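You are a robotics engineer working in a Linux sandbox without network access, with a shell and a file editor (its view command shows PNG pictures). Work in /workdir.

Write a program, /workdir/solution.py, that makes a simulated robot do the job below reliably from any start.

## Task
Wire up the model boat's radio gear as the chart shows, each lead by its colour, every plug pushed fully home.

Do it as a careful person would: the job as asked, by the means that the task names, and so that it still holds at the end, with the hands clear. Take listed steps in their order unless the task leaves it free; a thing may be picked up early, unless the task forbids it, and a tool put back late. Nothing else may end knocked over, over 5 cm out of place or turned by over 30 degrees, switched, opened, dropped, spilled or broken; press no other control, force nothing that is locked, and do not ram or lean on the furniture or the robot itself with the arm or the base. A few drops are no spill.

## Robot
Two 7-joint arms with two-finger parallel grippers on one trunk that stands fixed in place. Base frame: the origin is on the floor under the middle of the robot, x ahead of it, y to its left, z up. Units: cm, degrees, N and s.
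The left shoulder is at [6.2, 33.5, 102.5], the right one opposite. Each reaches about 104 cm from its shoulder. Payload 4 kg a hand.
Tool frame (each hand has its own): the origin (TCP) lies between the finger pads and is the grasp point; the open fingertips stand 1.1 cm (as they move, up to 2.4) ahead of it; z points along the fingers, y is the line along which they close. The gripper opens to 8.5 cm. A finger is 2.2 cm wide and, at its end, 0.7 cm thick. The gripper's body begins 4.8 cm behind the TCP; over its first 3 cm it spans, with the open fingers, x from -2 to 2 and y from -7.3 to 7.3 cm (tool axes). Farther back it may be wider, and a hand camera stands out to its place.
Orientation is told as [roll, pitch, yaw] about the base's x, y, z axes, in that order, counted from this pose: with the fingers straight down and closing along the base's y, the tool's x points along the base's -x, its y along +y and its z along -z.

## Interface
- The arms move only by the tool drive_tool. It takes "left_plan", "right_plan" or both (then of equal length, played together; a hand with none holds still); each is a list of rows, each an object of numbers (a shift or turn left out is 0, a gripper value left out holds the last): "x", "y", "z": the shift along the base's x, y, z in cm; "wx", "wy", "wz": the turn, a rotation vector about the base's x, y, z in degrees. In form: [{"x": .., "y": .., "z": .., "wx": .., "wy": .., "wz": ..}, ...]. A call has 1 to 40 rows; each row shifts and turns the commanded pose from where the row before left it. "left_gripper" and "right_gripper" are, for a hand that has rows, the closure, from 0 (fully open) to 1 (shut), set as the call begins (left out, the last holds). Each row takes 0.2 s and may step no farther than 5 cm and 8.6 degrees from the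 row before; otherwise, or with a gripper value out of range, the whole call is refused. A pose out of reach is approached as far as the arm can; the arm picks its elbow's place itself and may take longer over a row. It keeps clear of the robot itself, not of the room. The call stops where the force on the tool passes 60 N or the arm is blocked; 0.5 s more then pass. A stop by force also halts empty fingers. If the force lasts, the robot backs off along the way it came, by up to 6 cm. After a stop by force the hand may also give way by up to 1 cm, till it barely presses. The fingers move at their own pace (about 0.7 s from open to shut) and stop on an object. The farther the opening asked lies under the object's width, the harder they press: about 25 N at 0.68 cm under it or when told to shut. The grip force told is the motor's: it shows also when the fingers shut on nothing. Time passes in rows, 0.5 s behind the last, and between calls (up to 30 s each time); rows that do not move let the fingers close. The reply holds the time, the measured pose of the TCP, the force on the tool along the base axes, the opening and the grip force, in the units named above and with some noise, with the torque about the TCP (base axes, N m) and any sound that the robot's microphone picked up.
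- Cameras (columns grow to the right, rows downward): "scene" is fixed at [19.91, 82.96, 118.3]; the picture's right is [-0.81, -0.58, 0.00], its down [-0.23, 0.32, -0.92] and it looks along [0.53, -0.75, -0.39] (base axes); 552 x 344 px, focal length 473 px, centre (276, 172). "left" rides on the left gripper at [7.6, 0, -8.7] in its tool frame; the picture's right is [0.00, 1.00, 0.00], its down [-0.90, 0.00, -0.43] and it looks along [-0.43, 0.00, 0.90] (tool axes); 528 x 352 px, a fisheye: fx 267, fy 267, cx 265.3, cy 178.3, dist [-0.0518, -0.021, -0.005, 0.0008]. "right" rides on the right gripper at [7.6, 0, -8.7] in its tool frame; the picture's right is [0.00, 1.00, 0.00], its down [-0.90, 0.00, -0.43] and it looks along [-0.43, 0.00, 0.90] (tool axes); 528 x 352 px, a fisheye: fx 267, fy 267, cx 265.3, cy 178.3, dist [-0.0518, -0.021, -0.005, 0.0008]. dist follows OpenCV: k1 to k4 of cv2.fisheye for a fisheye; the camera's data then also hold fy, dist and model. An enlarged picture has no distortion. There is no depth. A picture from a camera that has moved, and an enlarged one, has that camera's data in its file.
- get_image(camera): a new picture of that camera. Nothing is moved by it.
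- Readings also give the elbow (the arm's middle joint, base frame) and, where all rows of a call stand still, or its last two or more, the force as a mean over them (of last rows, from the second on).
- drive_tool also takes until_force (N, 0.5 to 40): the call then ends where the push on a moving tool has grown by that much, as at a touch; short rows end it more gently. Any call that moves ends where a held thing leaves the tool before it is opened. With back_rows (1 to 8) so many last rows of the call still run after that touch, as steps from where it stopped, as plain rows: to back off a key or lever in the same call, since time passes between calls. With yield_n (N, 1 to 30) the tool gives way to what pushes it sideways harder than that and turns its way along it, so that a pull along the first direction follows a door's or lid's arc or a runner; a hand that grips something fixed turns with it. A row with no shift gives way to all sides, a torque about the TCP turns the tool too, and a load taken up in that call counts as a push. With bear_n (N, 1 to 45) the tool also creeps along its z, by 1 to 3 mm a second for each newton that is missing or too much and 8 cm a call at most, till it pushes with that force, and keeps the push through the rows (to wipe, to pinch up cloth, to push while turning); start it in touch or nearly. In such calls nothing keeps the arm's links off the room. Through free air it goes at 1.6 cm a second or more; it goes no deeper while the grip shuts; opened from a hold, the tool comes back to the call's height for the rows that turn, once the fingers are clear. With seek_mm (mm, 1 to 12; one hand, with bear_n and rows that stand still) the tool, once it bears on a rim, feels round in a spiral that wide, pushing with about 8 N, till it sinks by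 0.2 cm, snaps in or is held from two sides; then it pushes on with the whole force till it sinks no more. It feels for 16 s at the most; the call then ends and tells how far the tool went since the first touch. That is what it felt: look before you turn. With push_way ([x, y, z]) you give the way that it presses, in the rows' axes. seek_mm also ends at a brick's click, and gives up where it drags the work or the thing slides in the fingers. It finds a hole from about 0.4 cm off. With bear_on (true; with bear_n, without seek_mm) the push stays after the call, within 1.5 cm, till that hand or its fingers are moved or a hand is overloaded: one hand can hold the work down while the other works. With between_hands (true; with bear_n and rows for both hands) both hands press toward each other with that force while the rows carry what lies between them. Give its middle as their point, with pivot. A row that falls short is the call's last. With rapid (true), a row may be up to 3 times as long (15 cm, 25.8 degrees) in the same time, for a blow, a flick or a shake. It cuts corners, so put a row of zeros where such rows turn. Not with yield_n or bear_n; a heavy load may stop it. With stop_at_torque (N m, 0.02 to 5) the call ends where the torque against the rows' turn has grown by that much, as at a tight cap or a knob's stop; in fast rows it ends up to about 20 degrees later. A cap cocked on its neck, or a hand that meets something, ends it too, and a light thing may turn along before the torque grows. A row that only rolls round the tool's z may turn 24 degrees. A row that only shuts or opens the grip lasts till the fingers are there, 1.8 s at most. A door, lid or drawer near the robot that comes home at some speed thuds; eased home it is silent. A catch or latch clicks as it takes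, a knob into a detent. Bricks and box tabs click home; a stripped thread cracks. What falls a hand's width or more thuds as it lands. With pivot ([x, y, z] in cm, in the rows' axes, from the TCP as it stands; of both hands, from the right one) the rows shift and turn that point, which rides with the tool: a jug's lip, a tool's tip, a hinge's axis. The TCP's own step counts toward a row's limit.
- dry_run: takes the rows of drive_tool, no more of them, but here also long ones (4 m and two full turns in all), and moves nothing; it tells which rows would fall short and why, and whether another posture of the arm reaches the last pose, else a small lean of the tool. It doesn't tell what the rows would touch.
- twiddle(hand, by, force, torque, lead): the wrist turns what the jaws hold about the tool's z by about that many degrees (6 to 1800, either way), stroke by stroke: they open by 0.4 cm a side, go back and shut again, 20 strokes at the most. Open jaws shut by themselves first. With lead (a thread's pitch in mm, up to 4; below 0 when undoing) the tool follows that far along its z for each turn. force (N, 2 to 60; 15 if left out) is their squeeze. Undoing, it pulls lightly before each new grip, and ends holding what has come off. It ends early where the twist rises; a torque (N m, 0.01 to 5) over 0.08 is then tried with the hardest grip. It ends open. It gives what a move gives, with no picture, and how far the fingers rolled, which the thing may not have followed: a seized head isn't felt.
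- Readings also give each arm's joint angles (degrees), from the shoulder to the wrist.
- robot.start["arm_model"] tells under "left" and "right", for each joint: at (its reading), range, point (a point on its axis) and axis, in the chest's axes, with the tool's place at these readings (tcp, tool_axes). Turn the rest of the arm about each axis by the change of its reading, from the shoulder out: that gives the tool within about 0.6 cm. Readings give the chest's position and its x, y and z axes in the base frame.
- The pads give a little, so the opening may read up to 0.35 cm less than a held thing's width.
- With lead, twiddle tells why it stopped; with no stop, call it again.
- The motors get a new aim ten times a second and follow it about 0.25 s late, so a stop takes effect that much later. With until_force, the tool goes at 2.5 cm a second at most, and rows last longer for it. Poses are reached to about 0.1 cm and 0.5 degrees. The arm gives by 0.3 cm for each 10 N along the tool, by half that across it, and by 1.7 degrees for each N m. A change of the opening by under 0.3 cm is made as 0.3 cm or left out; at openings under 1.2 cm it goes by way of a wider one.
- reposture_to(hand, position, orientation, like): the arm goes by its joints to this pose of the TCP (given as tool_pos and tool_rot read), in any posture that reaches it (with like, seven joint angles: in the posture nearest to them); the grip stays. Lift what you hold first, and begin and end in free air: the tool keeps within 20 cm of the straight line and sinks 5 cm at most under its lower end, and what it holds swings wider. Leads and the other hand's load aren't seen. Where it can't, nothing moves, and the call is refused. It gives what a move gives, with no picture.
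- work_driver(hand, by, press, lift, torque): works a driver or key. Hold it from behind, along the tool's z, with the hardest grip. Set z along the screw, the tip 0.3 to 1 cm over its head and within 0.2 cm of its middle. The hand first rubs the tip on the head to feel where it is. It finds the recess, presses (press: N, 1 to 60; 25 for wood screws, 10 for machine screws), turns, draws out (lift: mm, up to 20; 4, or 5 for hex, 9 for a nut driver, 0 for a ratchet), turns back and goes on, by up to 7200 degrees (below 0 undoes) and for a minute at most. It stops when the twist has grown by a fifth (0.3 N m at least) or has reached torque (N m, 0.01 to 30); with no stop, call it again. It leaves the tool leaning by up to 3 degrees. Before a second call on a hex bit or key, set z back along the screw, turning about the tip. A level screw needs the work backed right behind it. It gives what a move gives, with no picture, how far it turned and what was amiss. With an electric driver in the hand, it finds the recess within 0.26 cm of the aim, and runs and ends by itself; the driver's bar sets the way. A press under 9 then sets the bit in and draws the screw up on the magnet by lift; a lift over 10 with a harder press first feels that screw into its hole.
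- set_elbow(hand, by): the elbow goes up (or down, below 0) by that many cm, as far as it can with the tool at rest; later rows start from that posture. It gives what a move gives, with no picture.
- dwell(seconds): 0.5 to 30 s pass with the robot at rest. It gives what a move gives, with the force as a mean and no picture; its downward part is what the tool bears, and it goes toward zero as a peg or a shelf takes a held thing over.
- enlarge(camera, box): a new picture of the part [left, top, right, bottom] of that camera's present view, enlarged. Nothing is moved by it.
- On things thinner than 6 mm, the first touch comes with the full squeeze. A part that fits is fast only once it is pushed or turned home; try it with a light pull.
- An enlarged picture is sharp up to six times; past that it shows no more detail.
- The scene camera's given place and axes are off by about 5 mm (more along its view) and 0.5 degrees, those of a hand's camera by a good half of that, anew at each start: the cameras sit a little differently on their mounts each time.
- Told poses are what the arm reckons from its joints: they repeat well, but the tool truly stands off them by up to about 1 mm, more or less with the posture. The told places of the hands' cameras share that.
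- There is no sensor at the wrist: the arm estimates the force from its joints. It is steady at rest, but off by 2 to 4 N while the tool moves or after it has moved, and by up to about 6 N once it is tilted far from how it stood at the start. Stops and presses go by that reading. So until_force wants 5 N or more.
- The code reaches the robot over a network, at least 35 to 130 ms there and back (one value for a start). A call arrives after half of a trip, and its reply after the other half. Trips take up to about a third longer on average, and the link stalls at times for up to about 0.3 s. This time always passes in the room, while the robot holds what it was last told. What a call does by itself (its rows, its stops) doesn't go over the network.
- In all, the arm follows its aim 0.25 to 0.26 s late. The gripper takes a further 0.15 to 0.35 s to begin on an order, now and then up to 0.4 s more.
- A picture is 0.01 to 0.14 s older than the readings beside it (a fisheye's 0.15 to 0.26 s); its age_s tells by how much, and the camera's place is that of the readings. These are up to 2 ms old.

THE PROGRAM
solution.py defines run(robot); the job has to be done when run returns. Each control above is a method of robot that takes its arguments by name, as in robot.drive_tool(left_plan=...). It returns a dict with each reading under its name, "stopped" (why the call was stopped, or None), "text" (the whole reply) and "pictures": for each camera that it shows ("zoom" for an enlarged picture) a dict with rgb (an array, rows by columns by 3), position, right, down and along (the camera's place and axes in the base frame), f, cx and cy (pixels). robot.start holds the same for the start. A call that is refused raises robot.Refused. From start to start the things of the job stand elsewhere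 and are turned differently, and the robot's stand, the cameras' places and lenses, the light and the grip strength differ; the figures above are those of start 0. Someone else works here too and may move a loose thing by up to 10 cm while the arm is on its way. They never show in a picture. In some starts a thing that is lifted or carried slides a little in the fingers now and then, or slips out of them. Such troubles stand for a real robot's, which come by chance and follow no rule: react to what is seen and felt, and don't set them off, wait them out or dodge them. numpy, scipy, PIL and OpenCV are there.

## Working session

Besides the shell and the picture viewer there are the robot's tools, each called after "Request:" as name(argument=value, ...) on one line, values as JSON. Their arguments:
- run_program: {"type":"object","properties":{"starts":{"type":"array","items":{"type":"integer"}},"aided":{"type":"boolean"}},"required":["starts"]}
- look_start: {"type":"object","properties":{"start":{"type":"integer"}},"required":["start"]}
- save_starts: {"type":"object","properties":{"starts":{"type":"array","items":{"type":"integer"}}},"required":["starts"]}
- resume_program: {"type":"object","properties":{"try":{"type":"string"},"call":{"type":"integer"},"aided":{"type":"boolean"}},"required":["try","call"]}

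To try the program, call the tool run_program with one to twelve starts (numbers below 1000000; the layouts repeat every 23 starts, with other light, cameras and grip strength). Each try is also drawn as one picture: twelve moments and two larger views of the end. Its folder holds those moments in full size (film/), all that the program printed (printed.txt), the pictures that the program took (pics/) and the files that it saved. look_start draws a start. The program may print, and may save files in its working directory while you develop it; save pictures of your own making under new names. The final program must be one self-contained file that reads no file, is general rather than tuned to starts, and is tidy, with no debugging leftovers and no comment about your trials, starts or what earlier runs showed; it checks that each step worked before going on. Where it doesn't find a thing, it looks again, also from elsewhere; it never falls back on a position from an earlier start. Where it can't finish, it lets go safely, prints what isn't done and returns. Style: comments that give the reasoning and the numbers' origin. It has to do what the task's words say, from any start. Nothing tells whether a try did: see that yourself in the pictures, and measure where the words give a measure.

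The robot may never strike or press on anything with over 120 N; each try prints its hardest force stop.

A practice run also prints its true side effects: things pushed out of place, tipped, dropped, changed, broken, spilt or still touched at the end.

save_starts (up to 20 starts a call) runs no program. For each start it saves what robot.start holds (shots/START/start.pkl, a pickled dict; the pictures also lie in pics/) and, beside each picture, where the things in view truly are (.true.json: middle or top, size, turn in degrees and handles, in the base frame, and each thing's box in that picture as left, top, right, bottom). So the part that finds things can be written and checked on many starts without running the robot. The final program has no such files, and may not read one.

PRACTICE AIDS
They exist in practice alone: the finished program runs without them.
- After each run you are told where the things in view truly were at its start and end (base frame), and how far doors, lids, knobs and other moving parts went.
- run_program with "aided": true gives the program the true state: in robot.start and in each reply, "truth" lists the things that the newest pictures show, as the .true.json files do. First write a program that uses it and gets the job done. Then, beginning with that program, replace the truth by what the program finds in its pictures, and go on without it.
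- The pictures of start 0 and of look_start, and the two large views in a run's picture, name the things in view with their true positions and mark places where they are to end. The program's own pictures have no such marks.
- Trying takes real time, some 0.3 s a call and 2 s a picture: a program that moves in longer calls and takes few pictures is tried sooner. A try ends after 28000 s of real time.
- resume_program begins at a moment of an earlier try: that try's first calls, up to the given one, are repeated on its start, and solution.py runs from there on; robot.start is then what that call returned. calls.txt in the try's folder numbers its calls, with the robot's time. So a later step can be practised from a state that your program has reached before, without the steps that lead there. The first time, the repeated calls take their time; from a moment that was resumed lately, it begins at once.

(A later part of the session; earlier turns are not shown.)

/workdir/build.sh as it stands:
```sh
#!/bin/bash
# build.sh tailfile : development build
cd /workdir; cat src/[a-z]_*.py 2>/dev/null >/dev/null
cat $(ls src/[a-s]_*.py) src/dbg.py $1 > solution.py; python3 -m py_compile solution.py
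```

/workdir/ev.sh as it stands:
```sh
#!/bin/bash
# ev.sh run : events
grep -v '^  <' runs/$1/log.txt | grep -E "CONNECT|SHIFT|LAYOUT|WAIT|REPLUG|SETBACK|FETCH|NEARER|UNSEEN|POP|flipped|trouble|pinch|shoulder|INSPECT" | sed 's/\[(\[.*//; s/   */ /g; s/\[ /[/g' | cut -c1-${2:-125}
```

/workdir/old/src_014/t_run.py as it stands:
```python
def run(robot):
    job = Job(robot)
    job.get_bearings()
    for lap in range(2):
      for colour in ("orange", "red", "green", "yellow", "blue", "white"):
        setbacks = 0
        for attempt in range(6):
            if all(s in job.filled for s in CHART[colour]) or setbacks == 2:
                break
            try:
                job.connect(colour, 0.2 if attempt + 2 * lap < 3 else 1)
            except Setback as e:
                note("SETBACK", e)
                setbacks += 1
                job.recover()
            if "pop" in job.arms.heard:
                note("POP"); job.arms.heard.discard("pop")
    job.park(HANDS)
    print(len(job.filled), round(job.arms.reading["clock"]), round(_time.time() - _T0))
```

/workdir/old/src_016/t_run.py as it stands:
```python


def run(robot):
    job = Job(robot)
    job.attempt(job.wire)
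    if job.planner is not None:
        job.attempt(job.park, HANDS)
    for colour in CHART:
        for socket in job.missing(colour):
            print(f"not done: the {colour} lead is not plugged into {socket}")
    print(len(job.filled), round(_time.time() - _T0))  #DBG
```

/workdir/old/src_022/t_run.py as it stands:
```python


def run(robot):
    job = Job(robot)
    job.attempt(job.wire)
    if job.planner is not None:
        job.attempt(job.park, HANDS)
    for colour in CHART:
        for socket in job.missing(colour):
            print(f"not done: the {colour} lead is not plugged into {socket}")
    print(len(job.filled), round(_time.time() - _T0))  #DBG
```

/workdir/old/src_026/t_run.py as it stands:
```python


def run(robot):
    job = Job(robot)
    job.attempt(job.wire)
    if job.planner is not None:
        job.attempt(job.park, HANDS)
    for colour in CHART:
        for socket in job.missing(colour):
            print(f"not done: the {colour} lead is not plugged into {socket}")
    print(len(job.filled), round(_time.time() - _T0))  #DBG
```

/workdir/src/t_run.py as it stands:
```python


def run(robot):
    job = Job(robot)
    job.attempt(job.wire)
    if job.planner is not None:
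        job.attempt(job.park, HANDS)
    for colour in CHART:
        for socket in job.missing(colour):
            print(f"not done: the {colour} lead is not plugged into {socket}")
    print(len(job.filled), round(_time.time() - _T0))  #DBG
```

```bash
cd /workdir && for s in 40 48; do tail -24 runs/027_start$s/log.txt | sed -E 's/ +/ /g; s/\[ /[/g; s/ g 8.*J/ J/' | cut -c1-150 | awk 'NR%2==0 || NR>21'; done; python3 pv.py 4 300 027_start40 38 42 46 52 56 60 62 64
```

```text
 <36> 48.0 drive r n=20 [52.24, -18.24, 97.88] [-0.1, -17.5, -38.2] F [1.2, -0.8, 0.7] J [0, 27, -40, 93, 38, 65, 88] el 139 
 <38> 51.7 drive r n=7 [47.29, -18.17, 85.74] [0.1, -25.1, -12.2] F [-0.8, -0.8, 0.8] J [7, 28, -32, 124, 72, 34, 70] el 139 
 <42> 55.1 drive r n=4 [46.97, -5.9, 85.55] [0.0, -24.9, 2.6] F [-1.0, -1.5, 0.6] J [17, 34, -37, 114, 70, 39, 78] el 137 
[45] seats right {'MAST LIGHT IN': (-0.27, 0.25), 'SERVO IN': (-0.03, 0.1), 'RECEIVER LIGHT': (-0.12, 0.22), 'RECEIVER RUDDER': (-0.03, 0.15)}
 <47> 63.3 drive r n=20 [49.71, -37.2, 102.28] [-0.1, -0.1, -125.3] F [0.1, 2.4, 1.2] J [-21, 20, -22, 86, 8, 74, 52] el 141 
 <49> 70.5 drive l n=20 [49.97, 38.2, 98.61] [0.1, -21.9, 50.1] F [-2.1, 2.3, 2.0] J [-45, 33, -77, 105, 58, 72, 79] el 137 
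 <51> 73.7 drive l n=6 [49.84, 36.86, 86.11] [0.1, -25.1, 37.1] F [-1.4, 1.9, 1.7] J [-37, 43, -66, 122, 83, 59, 63] el 133 
 <55> 76.9 drive l n=4 [48.31, 27.62, 85.72] [-0.2, -25.0, 24.9] F [-1.6, 2.2, 0.7] J [-26, 44, -67, 125, 84, 59, 61] el 133 
 <59> 80.1 drive l n=4 [47.38, 19.39, 85.71] [0.0, -24.8, 13.7] F [-0.9, 2.8, 1.4] J [-15, 45, -68, 123, 84, 61, 62] el 132 
 <63> 83.2 drive l n=4 [46.95, 10.23, 86.11] [-0.1, -24.9, 2.4] F [-1.3, 1.1, 1.5] J [-4, 48, -69, 117, 84, 64, 68] el 130 
[66] seats left {'BATTERY OUT': (0.03, 0.14), 'FUSE IN': (-0.0, 0.19), 'FUSE OUT': (-0.27, 0.21), 'CONTROLLER POWER': (0.09, 0.1), 'CONTROLLER MOTOR':
 <67> 86.9 drive l n=6 [46.93, 4.36, 97.5] [-0.1, -24.8, -3.8] F [-0.6, 0.9, -0.1] J [-3, 42, -79, 103, 69, 72, 87] el 134 
 <68> 91.5 repos l n=0 [49.91, 52.14, 103.96] [0.0, 10.0, -179.9] F [-0.7, -0.9, 1.8] J [-26, 17, 0, 87, -4, 66, 28] el 142 
 <36> 48.2 drive r n=20 [51.76, -34.08, 97.79] [-0.1, -21.0, -46.2] F [1.6, 2.4, 0.5] J [-37, 37, -76, 103, 60, 74, 77] el 136 
 <38> 51.4 drive r n=6 [49.26, -33.66, 85.74] [0.2, -24.9, -33.1] F [1.9, 3.5, 1.9] J [-34, 45, -68, 124, 84, 61, 62] el 132 
 <42> 54.8 drive r n=4 [47.58, -21.4, 85.48] [-0.2, -24.8, -16.3] F [1.0, 0.1, 0.2] J [-18, 46, -70, 124, 85, 63, 61] el 131 
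 <46> 58.0 drive r n=4 [47.08, -14.65, 85.5] [0.1, -25.0, -7.7] F [3.1, 0.5, 1.0] J [-9, 48, -70, 121, 86, 64, 63] el 130 
 <50> 61.4 drive r n=5 [46.99, -2.91, 85.69] [0.0, -24.9, 5.1] F [2.2, 1.7, 2.2] J [4, 53, -69, 110, 85, 66, 73] el 128 
 <52> 63.4 drive r n=6 [46.99, -2.83, 97.74] [0.0, -24.9, 5.1] F [0.2, 0.6, -1.9] J [0, 43, -80, 101, 70, 74, 88] el 133 
 <54> 70.6 drive r n=10 [49.92, -52.22, 104.01] [0.1, 10.0, -180.0] F [-1.1, 0.8, 0.0] J [-62, 26, -54, 86, 20, 68, 6] el 140 
 <56> 77.0 drive l n=6 [47.48, 21.28, 98.12] [-0.2, -25.0, 16.9] F [0.8, 1.3, -0.2] J [-8, 13, -43, 114, 40, 46, 103] el 143 
 <59> 80.6 drive l n=4 [47.04, 15.64, 85.7] [0.0, -25.1, 9.0] F [0.0, 0.5, 0.2] J [10, 29, -32, 122, 72, 35, 71] el 139 
 <63> 83.8 drive l n=4 [46.95, 7.3, 85.74] [0.1, -25.0, -0.6] F [0.0, 1.3, 0.0] J [16, 33, -35, 115, 70, 38, 77] el 137 
[66] seats left {'BATTERY OUT': (0.12, 0.15), 'FUSE IN': (-0.27, 0.11), 'FUSE OUT': (-0.27, 0.15), 'CONTROLLER POWER': (0.63, 0.1), 'CONTROLLER MOTOR'
 <67> 87.4 drive l n=6 [46.95, 3.72, 97.7] [0.1, -25.0, -4.2] F [0.8, 0.7, 1.5] J [11, 25, -48, 102, 49, 52, 101] el 140 
 <68> 91.9 repos l n=0 [50.05, 51.89, 103.96] [0.0, 10.1, 179.8] F [0.0, -0.4, -0.7] J [-26, 17, 0, 87, -4, 65, 27] el 142 
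```

View /workdir/v/a.png

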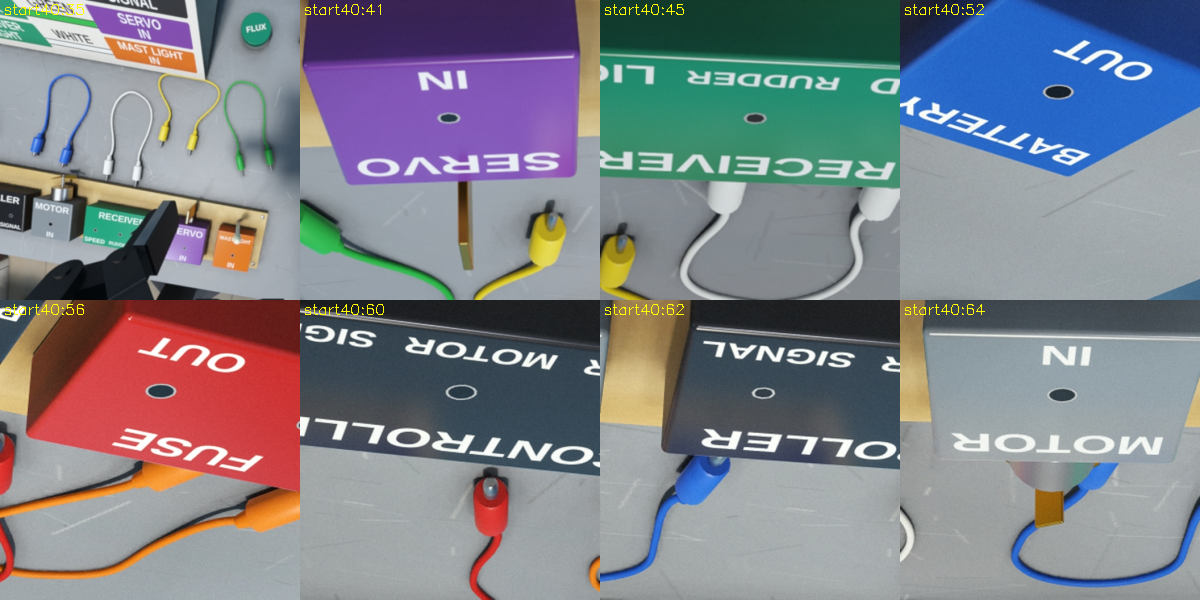

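```bash
cd /workdir && ./build.sh src/t_run.py && cp -r src old/src_028
```

```text
(no output)
```

Request:
run_program(starts=[40,51,53,46,47,49,50,52,54,56,57,61])

```text
start 40: the program ran to its end; ended at 1391 s after 787 calls; force stops 0; side effects: none; picture: runs/028_start40/film.png
truly, at the start (base frame, cm): red lead middle [83.1, 32.8, 74.4]; red plug middle [73.8, 32.9, 74.6], turned -73.0 degrees; red plug middle [75.3, 27.6, 74.6], turned -74.0 degrees; orange lead middle [80.2, 38.5, 74.2]; orange plug middle [72.7, 44.1, 74.6], turned -110.0 degrees; orange plug middle [70.9, 38.9, 74.6], turned -110.0 degrees; blue lead middle [81.7, 14.0, 74.2]; blue plug middle [73.5, 18.4, 74.6], turned -101.0 degrees; blue plug middle [72.4, 12.9, 74.6], turned -101.0 degrees; yellow lead middle [87.5, -7.9, 74.2]; yellow plug middle [79.7, -4.6, 74.6], turned -97.0 degrees; yellow plug middle [79.0, -10.1, 74.6], turned -97.0 degrees; green lead middle [86.5, -18.8, 74.2]; green plug middle [76.9, -19.6, 74.6], turned -69.0 degrees; green plug middle [78.9, -24.7, 74.6], turned -69.0 degrees; white lead middle [80.7, 1.9, 74.2]
truly, at the end (base frame, cm): red lead middle [65.9, 41.4, 81.7]; red plug middle [60.8, 45.2, 79.5], turned -86.0 degrees; red plug middle [60.8, 37.8, 79.1], turned -62.0 degrees; orange lead middle [62.8, 32.6, 83.3]; orange plug middle [60.8, 33.4, 79.1], turned -59.0 degrees; orange plug middle [60.8, 27.2, 79.1], turned 42.0 degrees; blue lead middle [66.0, 17.8, 83.3]; blue plug middle [60.8, 22.8, 79.1], turned -83.0 degrees; blue plug middle [60.8, 11.0, 79.5], turned -54.0 degrees; yellow lead middle [57.8, 13.9, 81.2]; yellow plug middle [60.8, 18.4, 78.9], turned 135.0 degrees; yellow plug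 middle [60.8, 3.6, 78.7], turned -81.0 degrees; green lead middle [64.1, -5.0, 80.4]; green plug middle [60.8, -12.6, 79.3], turned -70.0 degrees; green plug middle [60.8, -0.8, 78.7], turned -19.0 degrees; white lead middle [64.1, -14.4, 80.9]
12 1243

start 51: the program ran to its end; ended at 1121 s after 641 calls; force stops 0; side effects: none; picture: runs/028_start51/film.png
truly, at the start (base frame, cm): red lead middle [82.4, 23.7, 74.2]; red plug middle [73.1, 22.6, 74.6], turned -66.0 degrees; red plug middle [75.3, 17.5, 74.6], turned -66.0 degrees; orange lead middle [84.4, 29.1, 74.4]; orange plug middle [76.4, 34.0, 74.6], turned -104.0 degrees; orange plug middle [75.1, 28.6, 74.6], turned -104.0 degrees; blue lead middle [84.1, 7.6, 74.2]; blue plug middle [74.7, 6.7, 74.6], turned -67.0 degrees; blue plug middle [76.9, 1.6, 74.6], turned -67.0 degrees; yellow lead middle [90.3, -21.7, 74.2]; yellow plug middle [86.5, -17.2, 74.6], turned -98.0 degrees; yellow plug middle [85.8, -22.7, 74.6], turned -98.0 degrees; green lead middle [82.7, -42.8, 74.2]; green plug middle [76.0, -36.0, 74.6], turned -118.0 degrees; green plug middle [73.3, -40.9, 74.6], turned -118.0 degrees; white lead middle [85.7, -10.4, 74.2]
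truly, at the end (base frame, cm): red lead middle [66.0, 28.2, 83.1]; red plug middle [60.8, 30.2, 79.5], turned -67.0 degrees; red plug middle [60.9, 22.8, 79.2], turned -26.0 degrees; orange lead middle [62.7, 11.3, 81.7]; orange plug middle [60.8, 12.2, 79.1], turned -154.0 degrees; orange plug middle [60.8, 18.4, 79.1], turned -81.0 degrees; blue lead middle [64.5, -0.2, 80.8]; blue plug middle [60.8, 7.8, 79.1], turned -102.0 degrees; blue plug middle [60.8, -4.0, 79.5], turned 65.0 degrees; yellow lead middle [62.8, -2.4, 82.2]; yellow plug middle [60.8, 3.4, 78.9], turned -91.0 degrees; yellow plug middle [60.8, -11.4, 78.7], turned -91.0 degrees; green lead middle [56.8, -22.3, 81.4]; green plug middle [60.8, -27.6, 79.3], turned 92.0 degrees; green plug middle [60.8, -15.8, 78.7], turned -72.0 degrees; white lead middle [63.9, -27.2, 84.6]
12 1039

start 53: the program ran to its end; ended at 1700 s after 946 calls; force stops 0; side effects: none; picture: runs/028_start53/film.png
truly, at the start (base frame, cm): red lead middle [86.1, 31.3, 74.2]; red plug middle [77.7, 31.1, 74.6], turned -56.0 degrees; red plug middle [80.8, 26.5, 74.6], turned -56.0 degrees; orange lead middle [82.6, 44.2, 74.2]; orange plug middle [73.3, 43.2, 74.6], turned -66.0 degrees; orange plug middle [75.5, 38.1, 74.6], turned -66.0 degrees; blue lead middle [85.4, 17.7, 74.2]; blue plug middle [77.9, 19.4, 74.6], turned -102.0 degrees; blue plug middle [76.8, 14.0, 74.6], turned -102.0 degrees; yellow lead middle [80.3, -15.0, 74.2]; yellow plug middle [73.7, -8.1, 74.6], turned -119.0 degrees; yellow plug middle [71.0, -12.9, 74.6], turned -119.0 degrees; green lead middle [79.9, -29.5, 74.2]; green plug middle [74.4, -21.8, 74.6], turned -128.0 degrees; green plug middle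 [71.0, -26.2, 74.6], turned -128.0 degrees; white lead middle [87.0, 3.9, 74.2]
truly, at the end (base frame, cm): red lead middle [62.0, 43.5, 82.6]; red plug middle [60.8, 37.8, 79.1], turned -98.0 degrees; red plug middle [60.8, 45.2, 79.5], turned -47.0 degrees; orange lead middle [64.0, 28.4, 85.5]; orange plug middle [60.8, 27.2, 79.1], turned -74.0 degrees; orange plug middle [60.8, 33.4, 79.1], turned 10.0 degrees; blue lead middle [63.5, 20.6, 81.1]; blue plug middle [60.8, 22.8, 79.1], turned -81.0 degrees; blue plug middle [60.8, 11.0, 79.5], turned -60.0 degrees; yellow lead middle [63.5, 12.6, 81.2]; yellow plug middle [60.8, 3.6, 78.7], turned -66.0 degrees; yellow plug middle [60.8, 18.4, 78.9], turned -41.0 degrees; green lead middle [66.0, -7.0, 82.3]; green plug middle [60.8, -0.8, 78.7], turned -140.0 degrees; green plug middle [60.8, -12.6, 79.3], turned -81.0 degrees; white lead middle [59.4, -11.6, 79.8]
setback: the white plug does not go into RECEIVER LIGHT
setback: a cord seems to be caught with the white plug
12 1538

start 46: the program ran to its end; ended at 1142 s after 648 calls; force stops 0; side effects: none; picture: runs/028_start46/film.png
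truly, at the start (base frame, cm): red lead middle [84.5, 35.9, 74.2]; red plug middle [75.3, 37.2, 74.6], turned -81.0 degrees; red plug middle [76.2, 31.7, 74.6], turned -81.0 degrees; orange lead middle [81.6, 45.1, 74.2]; orange plug middle [72.5, 47.4, 74.6], turned -87.0 degrees; orange plug middle [72.8, 41.8, 74.6], turned -87.0 degrees; blue lead middle [85.1, 23.4, 74.2]; blue plug middle [76.0, 26.9, 74.6], turned -75.0 degrees; blue plug middle [77.4, 21.6, 74.6], turned -75.0 degrees; yellow lead middle [87.5, -5.6, 74.2]; yellow plug middle [79.5, -2.0, 74.6], turned -63.0 degrees; yellow plug middle [82.0, -6.9, 74.6], turned -63.0 degrees; green lead middle [82.8, -16.4, 74.2]; green plug middle [73.2, -16.1, 74.6], turned -75.0 degrees; green plug middle [74.7, -21.4, 74.6], turned -75.0 degrees; white lead middle [84.9, 12.0, 74.2]
truly, at the end (base frame, cm): red lead middle [66.2, 41.9, 82.9]; red plug middle [60.8, 45.2, 79.5], turned -88.0 degrees; red plug middle [60.8, 37.8, 79.1], turned -64.0 degrees; orange lead middle [64.4, 27.9, 82.1]; orange plug middle [60.8, 27.2, 79.1], turned -127.0 degrees; orange plug middle [60.8, 33.4, 79.1], turned -73.0 degrees; blue lead middle [64.6, 14.4, 81.7]; blue plug middle [60.8, 22.8, 79.1], turned -128.0 degrees; blue plug middle [60.8, 11.0, 79.5], turned -99.0 degrees; yellow lead middle [62.4, 12.5, 80.8]; yellow plug middle [60.8, 3.6, 78.7], turned -82.0 degrees; yellow plug middle [60.8, 18.4, 78.9], turned 115.0 degrees; green lead middle [63.8, -4.8, 80.2]; green plug middle [60.8, -12.6, 79.3], turned -71.0 degrees; green plug middle [60.8, -0.8, 78.7], turned -14.0 degrees; white lead middle [63.7, -14.9, 80.8]
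12 1046

start 47: the program ran to its end; ended at 1854 s after 1066 calls; force stops 0; side effects: none; picture: runs/028_start47/film.png
truly, at the start (base frame, cm): red lead middle [86.1, 18.4, 74.2]; red plug middle [79.5, 20.8, 74.6], turned -118.0 degrees; red plug middle [76.9, 15.9, 74.6], turned -118.0 degrees; orange lead middle [82.5, 40.0, 74.2]; orange plug middle [73.3, 38.0, 74.6], turned -61.0 degrees; orange plug middle [76.0, 33.2, 74.6], turned -61.0 degrees; blue lead middle [81.5, 7.2, 74.2]; blue plug middle [73.0, 11.1, 74.6], turned -98.0 degrees; blue plug middle [72.2, 5.7, 74.6], turned -98.0 degrees; yellow lead middle [88.0, -17.6, 74.2]; yellow plug middle [82.0, -13.2, 74.6], turned -115.0 degrees; yellow plug middle [79.6, -18.2, 74.6], turned -115.0 degrees; green lead middle [81.4, -29.1, 74.2]; green plug middle [72.3, -32.0, 74.6], turned -55.0 degrees; green plug middle [75.4, -36.6, 74.6], turned -55.0 degrees; white lead middle [86.9, -2.9, 74.2]
truly, at the end (base frame, cm): red lead middle [63.4, 33.2, 81.3]; red plug middle [60.8, 35.2, 79.5], turned 101.0 degrees; red plug middle [60.9, 27.8, 79.2], turned -87.0 degrees; orange lead middle [63.1, 18.9, 79.7]; orange plug middle [60.8, 23.4, 79.1], turned -70.0 degrees; orange plug middle [60.8, 15.8, 78.5], turned 159.0 degrees; blue lead middle [63.2, 9.2, 80.3]; blue plug middle [60.8, 12.8, 79.1], turned -96.0 degrees; blue plug middle [60.8, 1.0, 79.5], turned -64.0 degrees; yellow lead middle [64.1, 0.5, 80.4]; yellow plug middle [60.8, 8.4, 78.9], turned -84.0 degrees; yellow plug middle [60.8, -6.4, 78.7], turned -99.0 degrees; green lead middle [63.9, -14.9, 80.0]; green plug middle [60.8, -22.6, 79.3], turned -90.0 degrees; green plug middle [60.8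, -10.8, 78.7], turned -24.0 degrees; white lead middle [60.0, -25.4, 81.6]
setback: no yellow plug is to be seen
12 1634

start 49: the program ran to its end; ended at 1138 s after 666 calls; force stops 0; side effects: none; picture: runs/028_start49/film.png
truly, at the start (base frame, cm): red lead middle [87.3, 19.4, 74.3]; red plug middle [79.0, 20.9, 74.6], turned -81.0 degrees; red plug middle [79.8, 15.4, 74.6], turned -81.0 degrees; orange lead middle [86.4, 29.2, 74.2]; orange plug middle [80.8, 36.7, 74.6], turned -126.0 degrees; orange plug middle [77.5, 32.2, 74.6], turned -126.0 degrees; blue lead middle [82.3, 5.8, 74.2]; blue plug middle [74.5, 11.0, 74.6], turned -106.0 degrees; blue plug middle [72.9, 5.7, 74.6], turned -106.0 degrees; yellow lead middle [82.2, -12.3, 74.2]; yellow plug middle [72.7, -13.9, 74.6], turned -64.0 degrees; yellow plug middle [75.2, -18.9, 74.6], turned -64.0 degrees; green lead middle [81.5, -25.1, 74.2]; green plug middle [72.0, -23.5, 74.6], turned -83.0 degrees; green plug middle [72.7, -29.0, 74.6], turned -83.0 degrees; white lead middle [81.3, -2.7, 74.2]
truly, at the end (base frame, cm): red lead middle [63.0, 34.1, 83.1]; red plug middle [60.8, 27.8, 79.1], turned -69.0 degrees; red plug middle [60.8, 35.2, 79.5], turned -84.0 degrees; orange lead middle [63.5, 17.0, 81.3]; orange plug middle [60.8, 17.2, 79.1], turned -146.0 degrees; orange plug middle [60.8, 23.4, 79.1], turned -86.0 degrees; blue lead middle [64.8, 9.1, 81.5]; blue plug middle [60.8, 12.8, 79.1], turned -97.0 degrees; blue plug middle [60.8, 1.0, 79.5], turned -62.0 degrees; yellow lead middle [62.5, 3.5, 80.9]; yellow plug middle [60.8, -6.4, 78.7], turned -82.0 degrees; yellow plug middle [60.8, 8.4, 78.9], turned -15.0 degrees; green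 lead middle [64.6, -14.6, 83.3]; green plug middle [60.8, -22.6, 79.3], turned -85.0 degrees; green plug middle [60.8, -10.8, 78.7], turned -26.0 degrees; white lead middle [64.9, -22.7, 82.9]
12 1024

start 50: the program ran to its end; ended at 1709 s after 948 calls; force stops 0; side effects: none; picture: runs/028_start50/film.png
truly, at the start (base frame, cm): red lead middle [86.4, 25.2, 74.2]; red plug middle [78.3, 25.3, 74.6], turned -86.0 degrees; red plug middle [78.7, 19.8, 74.6], turned -86.0 degrees; orange lead middle [81.0, 35.9, 74.2]; orange plug middle [74.7, 42.8, 74.6], turned -120.0 degrees; orange plug middle [71.9, 37.9, 74.6], turned -120.0 degrees; blue lead middle [86.3, 13.5, 74.2]; blue plug middle [78.3, 16.0, 74.6], turned -97.0 degrees; blue plug middle [77.7, 10.6, 74.6], turned -97.0 degrees; yellow lead middle [80.7, -15.2, 74.2]; yellow plug middle [72.5, -10.3, 74.6], turned -104.0 degrees; yellow plug middle [71.1, -15.6, 74.6], turned -105.0 degrees; green lead middle [90.6, -21.5, 74.2]; green plug middle [81.1, -22.5, 74.6], turned -67.0 degrees; green plug middle [83.3, -27.6, 74.6], turned -67.0 degrees; white lead middle [81.1, -0.2, 74.2]
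truly, at the end (base frame, cm): red lead middle [62.0, 40.3, 82.0]; red plug middle [60.8, 32.8, 79.1], turned -104.0 degrees; red plug middle [60.8, 40.2, 79.5], turned -48.0 degrees; orange lead middle [63.9, 22.2, 81.7]; orange plug middle [60.8, 22.2, 79.1], turned -139.0 degrees; orange plug middle [60.8, 28.4, 79.1], turned -80.0 degrees; blue lead middle [64.0, 14.0, 80.9]; blue plug middle [60.8, 17.8, 79.1], turned -109.0 degrees; blue plug middle [60.8, 6.0, 79.5], turned -108.0 degrees; yellow lead middle [62.0, 8.7, 80.8]; yellow plug middle [60.8, -1.4, 78.7], turned -75.0 degrees; yellow plug middle [60.8, 13.4, 78.9], turned -7.0 degrees; green lead middle [65.7, -12.1, 81.2]; green plug middle [60.8, -5.8, 78.7], turned -133.0 degrees; green plug middle [60.8, -17.6, 79.3], turned -80.0 degrees; white lead middle [65.1, -18.2, 82.7]
setback: a cord seems to be caught with the green plug
12 1500

start 52: the program ran to its end; ended at 1412 s after 792 calls; force stops 0; side effects: none; picture: runs/028_start52/film.png
truly, at the start (base frame, cm): red lead middle [82.6, 17.3, 74.4]; red plug middle [73.3, 16.1, 74.6], turned -66.0 degrees; red plug middle [75.6, 11.0, 74.6], turned -65.0 degrees; orange lead middle [80.4, 24.5, 74.2]; orange plug middle [73.6, 30.9, 74.6], turned -116.0 degrees; orange plug middle [71.2, 25.9, 74.6], turned -116.0 degrees; blue lead middle [86.5, -1.8, 74.2]; blue plug middle [77.9, -0.6, 74.6], turned -81.0 degrees; blue plug middle [78.8, -6.1, 74.6], turned -81.0 degrees; yellow lead middle [91.4, -15.0, 77.5]; yellow plug middle [83.5, -15.8, 74.6], turned -72.0 degrees; yellow plug middle [85.2, -21.1, 74.6], turned -72.0 degrees; green lead middle [84.9, -31.2, 74.2]; green plug middle [75.8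, -28.1, 74.6], turned -92.0 degrees; green plug middle [75.7, -33.7, 74.6], turned -92.0 degrees; white lead middle [80.5, -18.7, 74.2]
truly, at the end (base frame, cm): red lead middle [66.1, 22.6, 82.9]; red plug middle [60.8, 25.2, 79.5], turned -74.0 degrees; red plug middle [60.8, 17.8, 79.1], turned -39.0 degrees; orange lead middle [57.9, 7.3, 81.2]; orange plug middle [60.8, 13.4, 79.1], turned -90.0 degrees; orange plug middle [60.8, 7.2, 79.1], turned 11.0 degrees; blue lead middle [64.2, -2.2, 81.8]; blue plug middle [60.8, -9.0, 79.5], turned -64.0 degrees; blue plug middle [60.8, 2.8, 79.1], turned 89.0 degrees; yellow lead middle [63.6, -7.6, 80.5]; yellow plug middle [60.8, -16.4, 78.7], turned -111.0 degrees; yellow plug middle [60.8, -1.6, 78.9], turned 12.0 degrees; green lead middle [64.1, -24.8, 80.6]; green plug middle [60.8, -20.8, 78.7], turned -81.0 degrees; green plug middle [60.8, -32.6, 79.3], turned -25.0 degrees; white lead middle [64.5, -33.9, 81.3]
12 1271

start 54: the program ran to its end; ended at 1382 s after 763 calls; force stops 0; side effects: none; picture: runs/028_start54/film.png
truly, at the start (base frame, cm): red lead middle [84.4, 28.1, 74.3]; red plug middle [76.7, 28.2, 74.6], turned -86.0 degrees; red plug middle [77.1, 22.8, 74.6], turned -85.0 degrees; orange lead middle [84.9, 30.8, 74.3]; orange plug middle [79.0, 38.0, 74.6], turned -123.0 degrees; orange plug middle [75.9, 33.3, 74.7], turned -123.0 degrees; blue lead middle [85.2, 13.8, 74.2]; blue plug middle [78.6, 17.5, 74.6], turned -118.0 degrees; blue plug middle [75.9, 12.7, 74.6], turned -119.0 degrees; yellow lead middle [91.4, -4.8, 78.2]; yellow plug middle [84.8, 0.1, 74.6], turned -101.0 degrees; yellow plug middle [83.8, -5.3, 74.6], turned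 -101.0 degrees; green lead middle [84.1, -20.3, 74.2]; green plug middle [74.6, -20.6, 74.6], turned -72.0 degrees; green plug middle [76.3, -25.8, 74.6], turned -72.0 degrees; white lead middle [84.4, -5.3, 74.2]
truly, at the end (base frame, cm): red lead middle [62.3, 39.9, 81.4]; red plug middle [60.8, 32.8, 79.1], turned -106.0 degrees; red plug middle [60.8, 40.2, 79.5], turned -50.0 degrees; orange lead middle [64.8, 27.0, 82.6]; orange plug middle [60.8, 22.2, 79.1], turned 143.0 degrees; orange plug middle [60.8, 28.4, 79.1], turned -71.0 degrees; blue lead middle [64.9, 13.2, 85.7]; blue plug middle [60.8, 17.8, 79.1], turned -90.0 degrees; blue plug middle [60.8, 6.0, 79.5], turned -112.0 degrees; yellow lead middle [63.8, 7.4, 80.4]; yellow plug middle [60.8, 13.4, 78.9], turned 177.0 degrees; yellow plug middle [60.8, -1.4, 78.7], turned -46.0 degrees; green lead middle [64.0, -9.8, 80.5]; green plug middle [60.8, -17.6, 79.3], turned -75.0 degrees; green plug middle [60.8, -5.8, 78.7], turned -21.0 degrees; white lead middle [64.9, -17.7, 83.2]
setback: there is no room to turn the plug in the fingers
12 1224

start 56: the program ran to its end; ended at 1391 s after 782 calls; force stops 0; side effects: none; picture: runs/028_start56/film.png
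truly, at the start (base frame, cm): red lead middle [84.8, 30.8, 74.2]; red plug middle [75.5, 31.5, 74.6], turned -77.0 degrees; red plug middle [76.8, 26.1, 74.6], turned -77.0 degrees; orange lead middle [81.5, 41.3, 74.2]; orange plug middle [72.2, 41.4, 74.6], turned -74.0 degrees; orange plug middle [73.7, 36.1, 74.6], turned -74.0 degrees; blue lead middle [81.0, 16.3, 74.2]; blue plug middle [71.6, 15.8, 74.6], turned -70.0 degrees; blue plug middle [73.6, 10.6, 74.6], turned -70.0 degrees; yellow lead middle [89.3, -13.5, 74.2]; yellow plug middle [83.0, -11.2, 74.6], turned -98.0 degrees; yellow plug middle [82.3, -16.7, 74.6], turned -98.0 degrees; green lead middle [80.5, -29.3, 74.2]; green plug middle [73.8, -22.4, 74.6], turned -118.0 degrees; green plug middle [71.1, -27.3, 74.6], turned -119.0 degrees; white lead middle [87.0, 0.2, 74.2]
truly, at the end (base frame, cm): red lead middle [66.3, 37.0, 82.9]; red plug middle [60.8, 40.2, 79.5], turned -96.0 degrees; red plug middle [60.9, 32.8, 79.1], turned -58.0 degrees; orange lead middle [65.9, 26.6, 83.0]; orange plug middle [60.7, 28.4, 79.2], turned -62.0 degrees; orange plug middle [60.7, 22.2, 79.1], turned -32.0 degrees; blue lead middle [64.8, 14.2, 81.9]; blue plug middle [60.8, 17.8, 79.1], turned -88.0 degrees; blue plug middle [60.8, 6.0, 79.5], turned -53.0 degrees; yellow lead middle [58.1, 9.4, 81.1]; yellow plug middle [60.8, 13.4, 78.9], turned 46.0 degrees; yellow plug middle [60.8, -1.4, 78.7], turned -82.0 degrees; green lead middle [57.3, -10.0, 80.1]; green plug middle [60.8, -5.8, 78.7], turned 156.0 degrees; green plug middle [60.8, -17.6, 79.3], turned -87.0 degrees; white lead middle [63.8, -17.1, 84.4]
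setback: the white plug does not go into RECEIVER LIGHT
12 1261

start 57: the program ran to its end; ended at 1452 s after 812 calls; force stops 0; side effects: none; picture: runs/028_start57/film.png
truly, at the start (base frame, cm): red lead middle [87.8, 6.3, 75.7]; red plug middle [80.9, 12.6, 74.6], turned -108.0 degrees; red plug middle [79.2, 7.2, 74.6], turned -108.0 degrees; orange lead middle [76.7, 35.9, 74.2]; orange plug middle [67.7, 33.3, 74.6], turned -57.0 degrees; orange plug middle [70.8, 28.6, 74.6], turned -57.0 degrees; blue lead middle [81.7, 12.5, 74.2]; blue plug middle [72.8, 15.7, 74.6], turned -93.0 degrees; blue plug middle [72.6, 10.1, 74.6], turned -93.0 degrees; yellow lead middle [85.7, -31.1, 74.2]; yellow plug middle [76.7, -27.6, 74.6], turned -96.0 degrees; yellow plug middle [76.6, -33.1, 74.6], turned -94.0 degrees; green lead middle [83.6, -42.5, 74.2]; green plug middle [75.4, -37.6, 74.6], turned -105.0 degrees; green plug middle [74.0, -42.9, 74.6], turned -105.0 degrees; white lead middle [84.9, -17.2, 74.2]
truly, at the end (base frame, cm): red lead middle [65.3, 21.9, 82.3]; red plug middle [60.8, 17.8, 79.1], turned -89.0 degrees; red plug middle [60.8, 25.2, 79.5], turned -9.0 degrees; orange lead middle [60.6, 6.9, 80.5]; orange plug middle [60.8, 7.2, 79.1], turned -154.0 degrees; orange plug middle [60.8, 13.4, 79.1], turned -104.0 degrees; blue lead middle [57.3, -5.4, 81.0]; blue plug middle [60.8, 2.8, 79.1], turned -101.0 degrees; blue plug middle [60.9, -9.1, 79.6], turned 5.0 degrees; yellow lead middle [61.8, -6.2, 81.0]; yellow plug middle [60.8, -16.4, 78.7], turned -76.0 degrees; yellow plug middle [60.8, -1.6, 78.9], turned -24.0 degrees; green lead middle [65.0, -27.6, 82.2]; green plug middle [60.8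, -32.6, 79.3], turned -117.0 degrees; green plug middle [60.8, -20.8, 78.7], turned -103.0 degrees; white lead middle [64.0, -32.6, 84.2]
12 1237

start 61: the program ran to its end; ended at 1813 s after 936 calls; force stops 0; side effects: none; picture: runs/028_start61/film.png
truly, at the start (base frame, cm): red lead middle [82.0, 20.1, 74.2]; red plug middle [74.9, 26.2, 74.6], turned -113.0 degrees; red plug middle [72.7, 21.1, 74.6], turned -114.0 degrees; orange lead middle [80.6, 34.8, 74.2]; orange plug middle [71.4, 36.4, 74.6], turned -82.0 degrees; orange plug middle [72.1, 30.9, 74.6], turned -82.0 degrees; blue lead middle [84.6, 6.9, 74.2]; blue plug middle [77.6, 13.2, 74.6], turned -115.0 degrees; blue plug middle [75.3, 8.2, 74.6], turned -115.0 degrees; yellow lead middle [85.8, -18.6, 74.2]; yellow plug middle [77.2, -16.3, 74.6], turned -94.0 degrees; yellow plug middle [76.8, -21.8, 74.6], turned -94.0 degrees; green lead middle [84.5, -31.1, 74.2]; green plug middle [75.5, -28.0, 74.6], turned -92.0 degrees; green plug middle [75.3, -33.5, 74.6], turned -92.0 degrees; white lead middle [83.8, -3.6, 74.2]
truly, at the end (base frame, cm): red lead middle [65.4, 29.3, 84.1]; red plug middle [60.8, 35.2, 79.5], turned -174.0 degrees; red plug middle [60.8, 27.8, 79.1], turned -83.0 degrees; orange lead middle [62.6, 16.2, 82.2]; orange plug middle [60.7, 17.2, 79.1], turned -142.0 degrees; orange plug middle [60.8, 23.4, 79.1], turned -89.0 degrees; blue lead middle [65.8, 5.8, 82.4]; blue plug middle [60.8, 12.8, 79.1], turned -150.0 degrees; blue plug middle [60.8, 1.0, 79.5], turned -113.0 degrees; yellow lead middle [64.8, 1.3, 82.5]; yellow plug middle [60.8, -6.4, 78.7], turned -67.0 degrees; yellow plug middle [60.8, 8.4, 78.9],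 turned 71.0 degrees; green lead middle [64.0, -14.8, 80.3]; green plug middle [60.8, -22.6, 79.3], turned -82.0 degrees; green plug middle [60.8, -10.8, 78.7], turned -28.0 degrees; white lead middle [64.9, -22.8, 82.7]
setback: there is no room to turn the plug in the fingers
setback: there is no room to turn the plug in the fingers
setback: there is no room to turn the plug in the fingers
setback: there is no room to turn the plug in the fingers
setback: there is no room to turn the plug in the fingers
12 1543
```

```bash
cd /workdir && ls && wc -l src/*.py && ./ev.sh 028_start47 | tail -120
```

```text
__pycache__
build.sh
cam0.py
e1.py
e2.py
e3.py
e4.py
e5.py
ev.sh
lg.sh
lib0.py
m1.py
m2.py
m3.py
m4.py
mm.py
mont.py
off.py
old
pics
pk.py
pv.py
runs
seg.sh
shots
solution.py
src
start0
sub.py
t1.py
t2.py
t3.py
tr.py
truth.py
v
   159 src/a_head.py
   198 src/b_view.py
   275 src/c_plugs.py
   191 src/d_arms.py
    35 src/dbg.py
   211 src/e_plan.py
   750 src/f_job.py
    18 src/t_cal.py
    27 src/t_exp.py
    24 src/t_force.py
    10 src/t_insp.py
    11 src/t_run.py
  1909 total
[62] SHIFT blue left [72.28 5.54 74.81 351.42 -6.75] -12 to [80.39 7.02 74.66 351.42 0. ]
[81] CONNECT blue CONTROLLER MOTOR left [73.4 11.08 74.66 -0.65 0. ] 0 []
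[129] CONNECT blue MOTOR IN left [76.23 5.78 74.66 114.7 0. ] 14 []
[222] WAIT yellow
[228] CONNECT green SERVO IN right [72.53 -32.01 74.66 395.29 0. ] 10 []
[262] CONNECT green RECEIVER RUDDER right [74.69 -36.29 74.66 103.99 0. ] 14 []
[298] CONNECT red FUSE IN left [77.03 15.83 74.66 332.5 0. ] -4 []
[345] CONNECT red BATTERY OUT left [70.59 25.74 75.1 138.78 21.83] 18 []
[401] CONNECT orange FUSE OUT left [73.43 37.94 74.66 29.2 0. ] 0 []
[449] CONNECT orange CONTROLLER POWER left [73.57 30.48 75.13 242.26 23.62] 14 []
[484] CONNECT white RECEIVER LIGHT left [80.06 3.1 74.66 347.44 0. ] -15 []
[535] CONNECT white MAST LIGHT IN right [75.7 -5.12 74.66 228.79 0. ] 14 []
[644] INSPECT {'RECEIVER SPEED', 'CONTROLLER SIGNAL'}
[644] SETBACK no yellow plug is to be seen
[652] CONNECT yellow RECEIVER SPEED right [79.99 -18.54 74.66 335.26 0. ] -8 []
[725] INSPECT {'CONTROLLER SIGNAL'}
[732] LAYOUT RECEIVER SPEED [77.32 -17.18 74.66 147.37 0. ]
[824] INSPECT {'CONTROLLER SIGNAL'}
[831] LAYOUT RECEIVER SPEED [77.32 -17.18 74.66 147.37 0. ]
[891] CONNECT yellow CONTROLLER SIGNAL right [77.45 -13.26 75.03 175.31 17.8 ] 22 []
[954] INSPECT proud {'CONTROLLER SIGNAL'}
[959] INSPECT set()
[959] REPLUG CONTROLLER SIGNAL
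[1016] INSPECT proud {'CONTROLLER MOTOR'}
[1022] INSPECT set()
[1022] REPLUG CONTROLLER MOTOR
```

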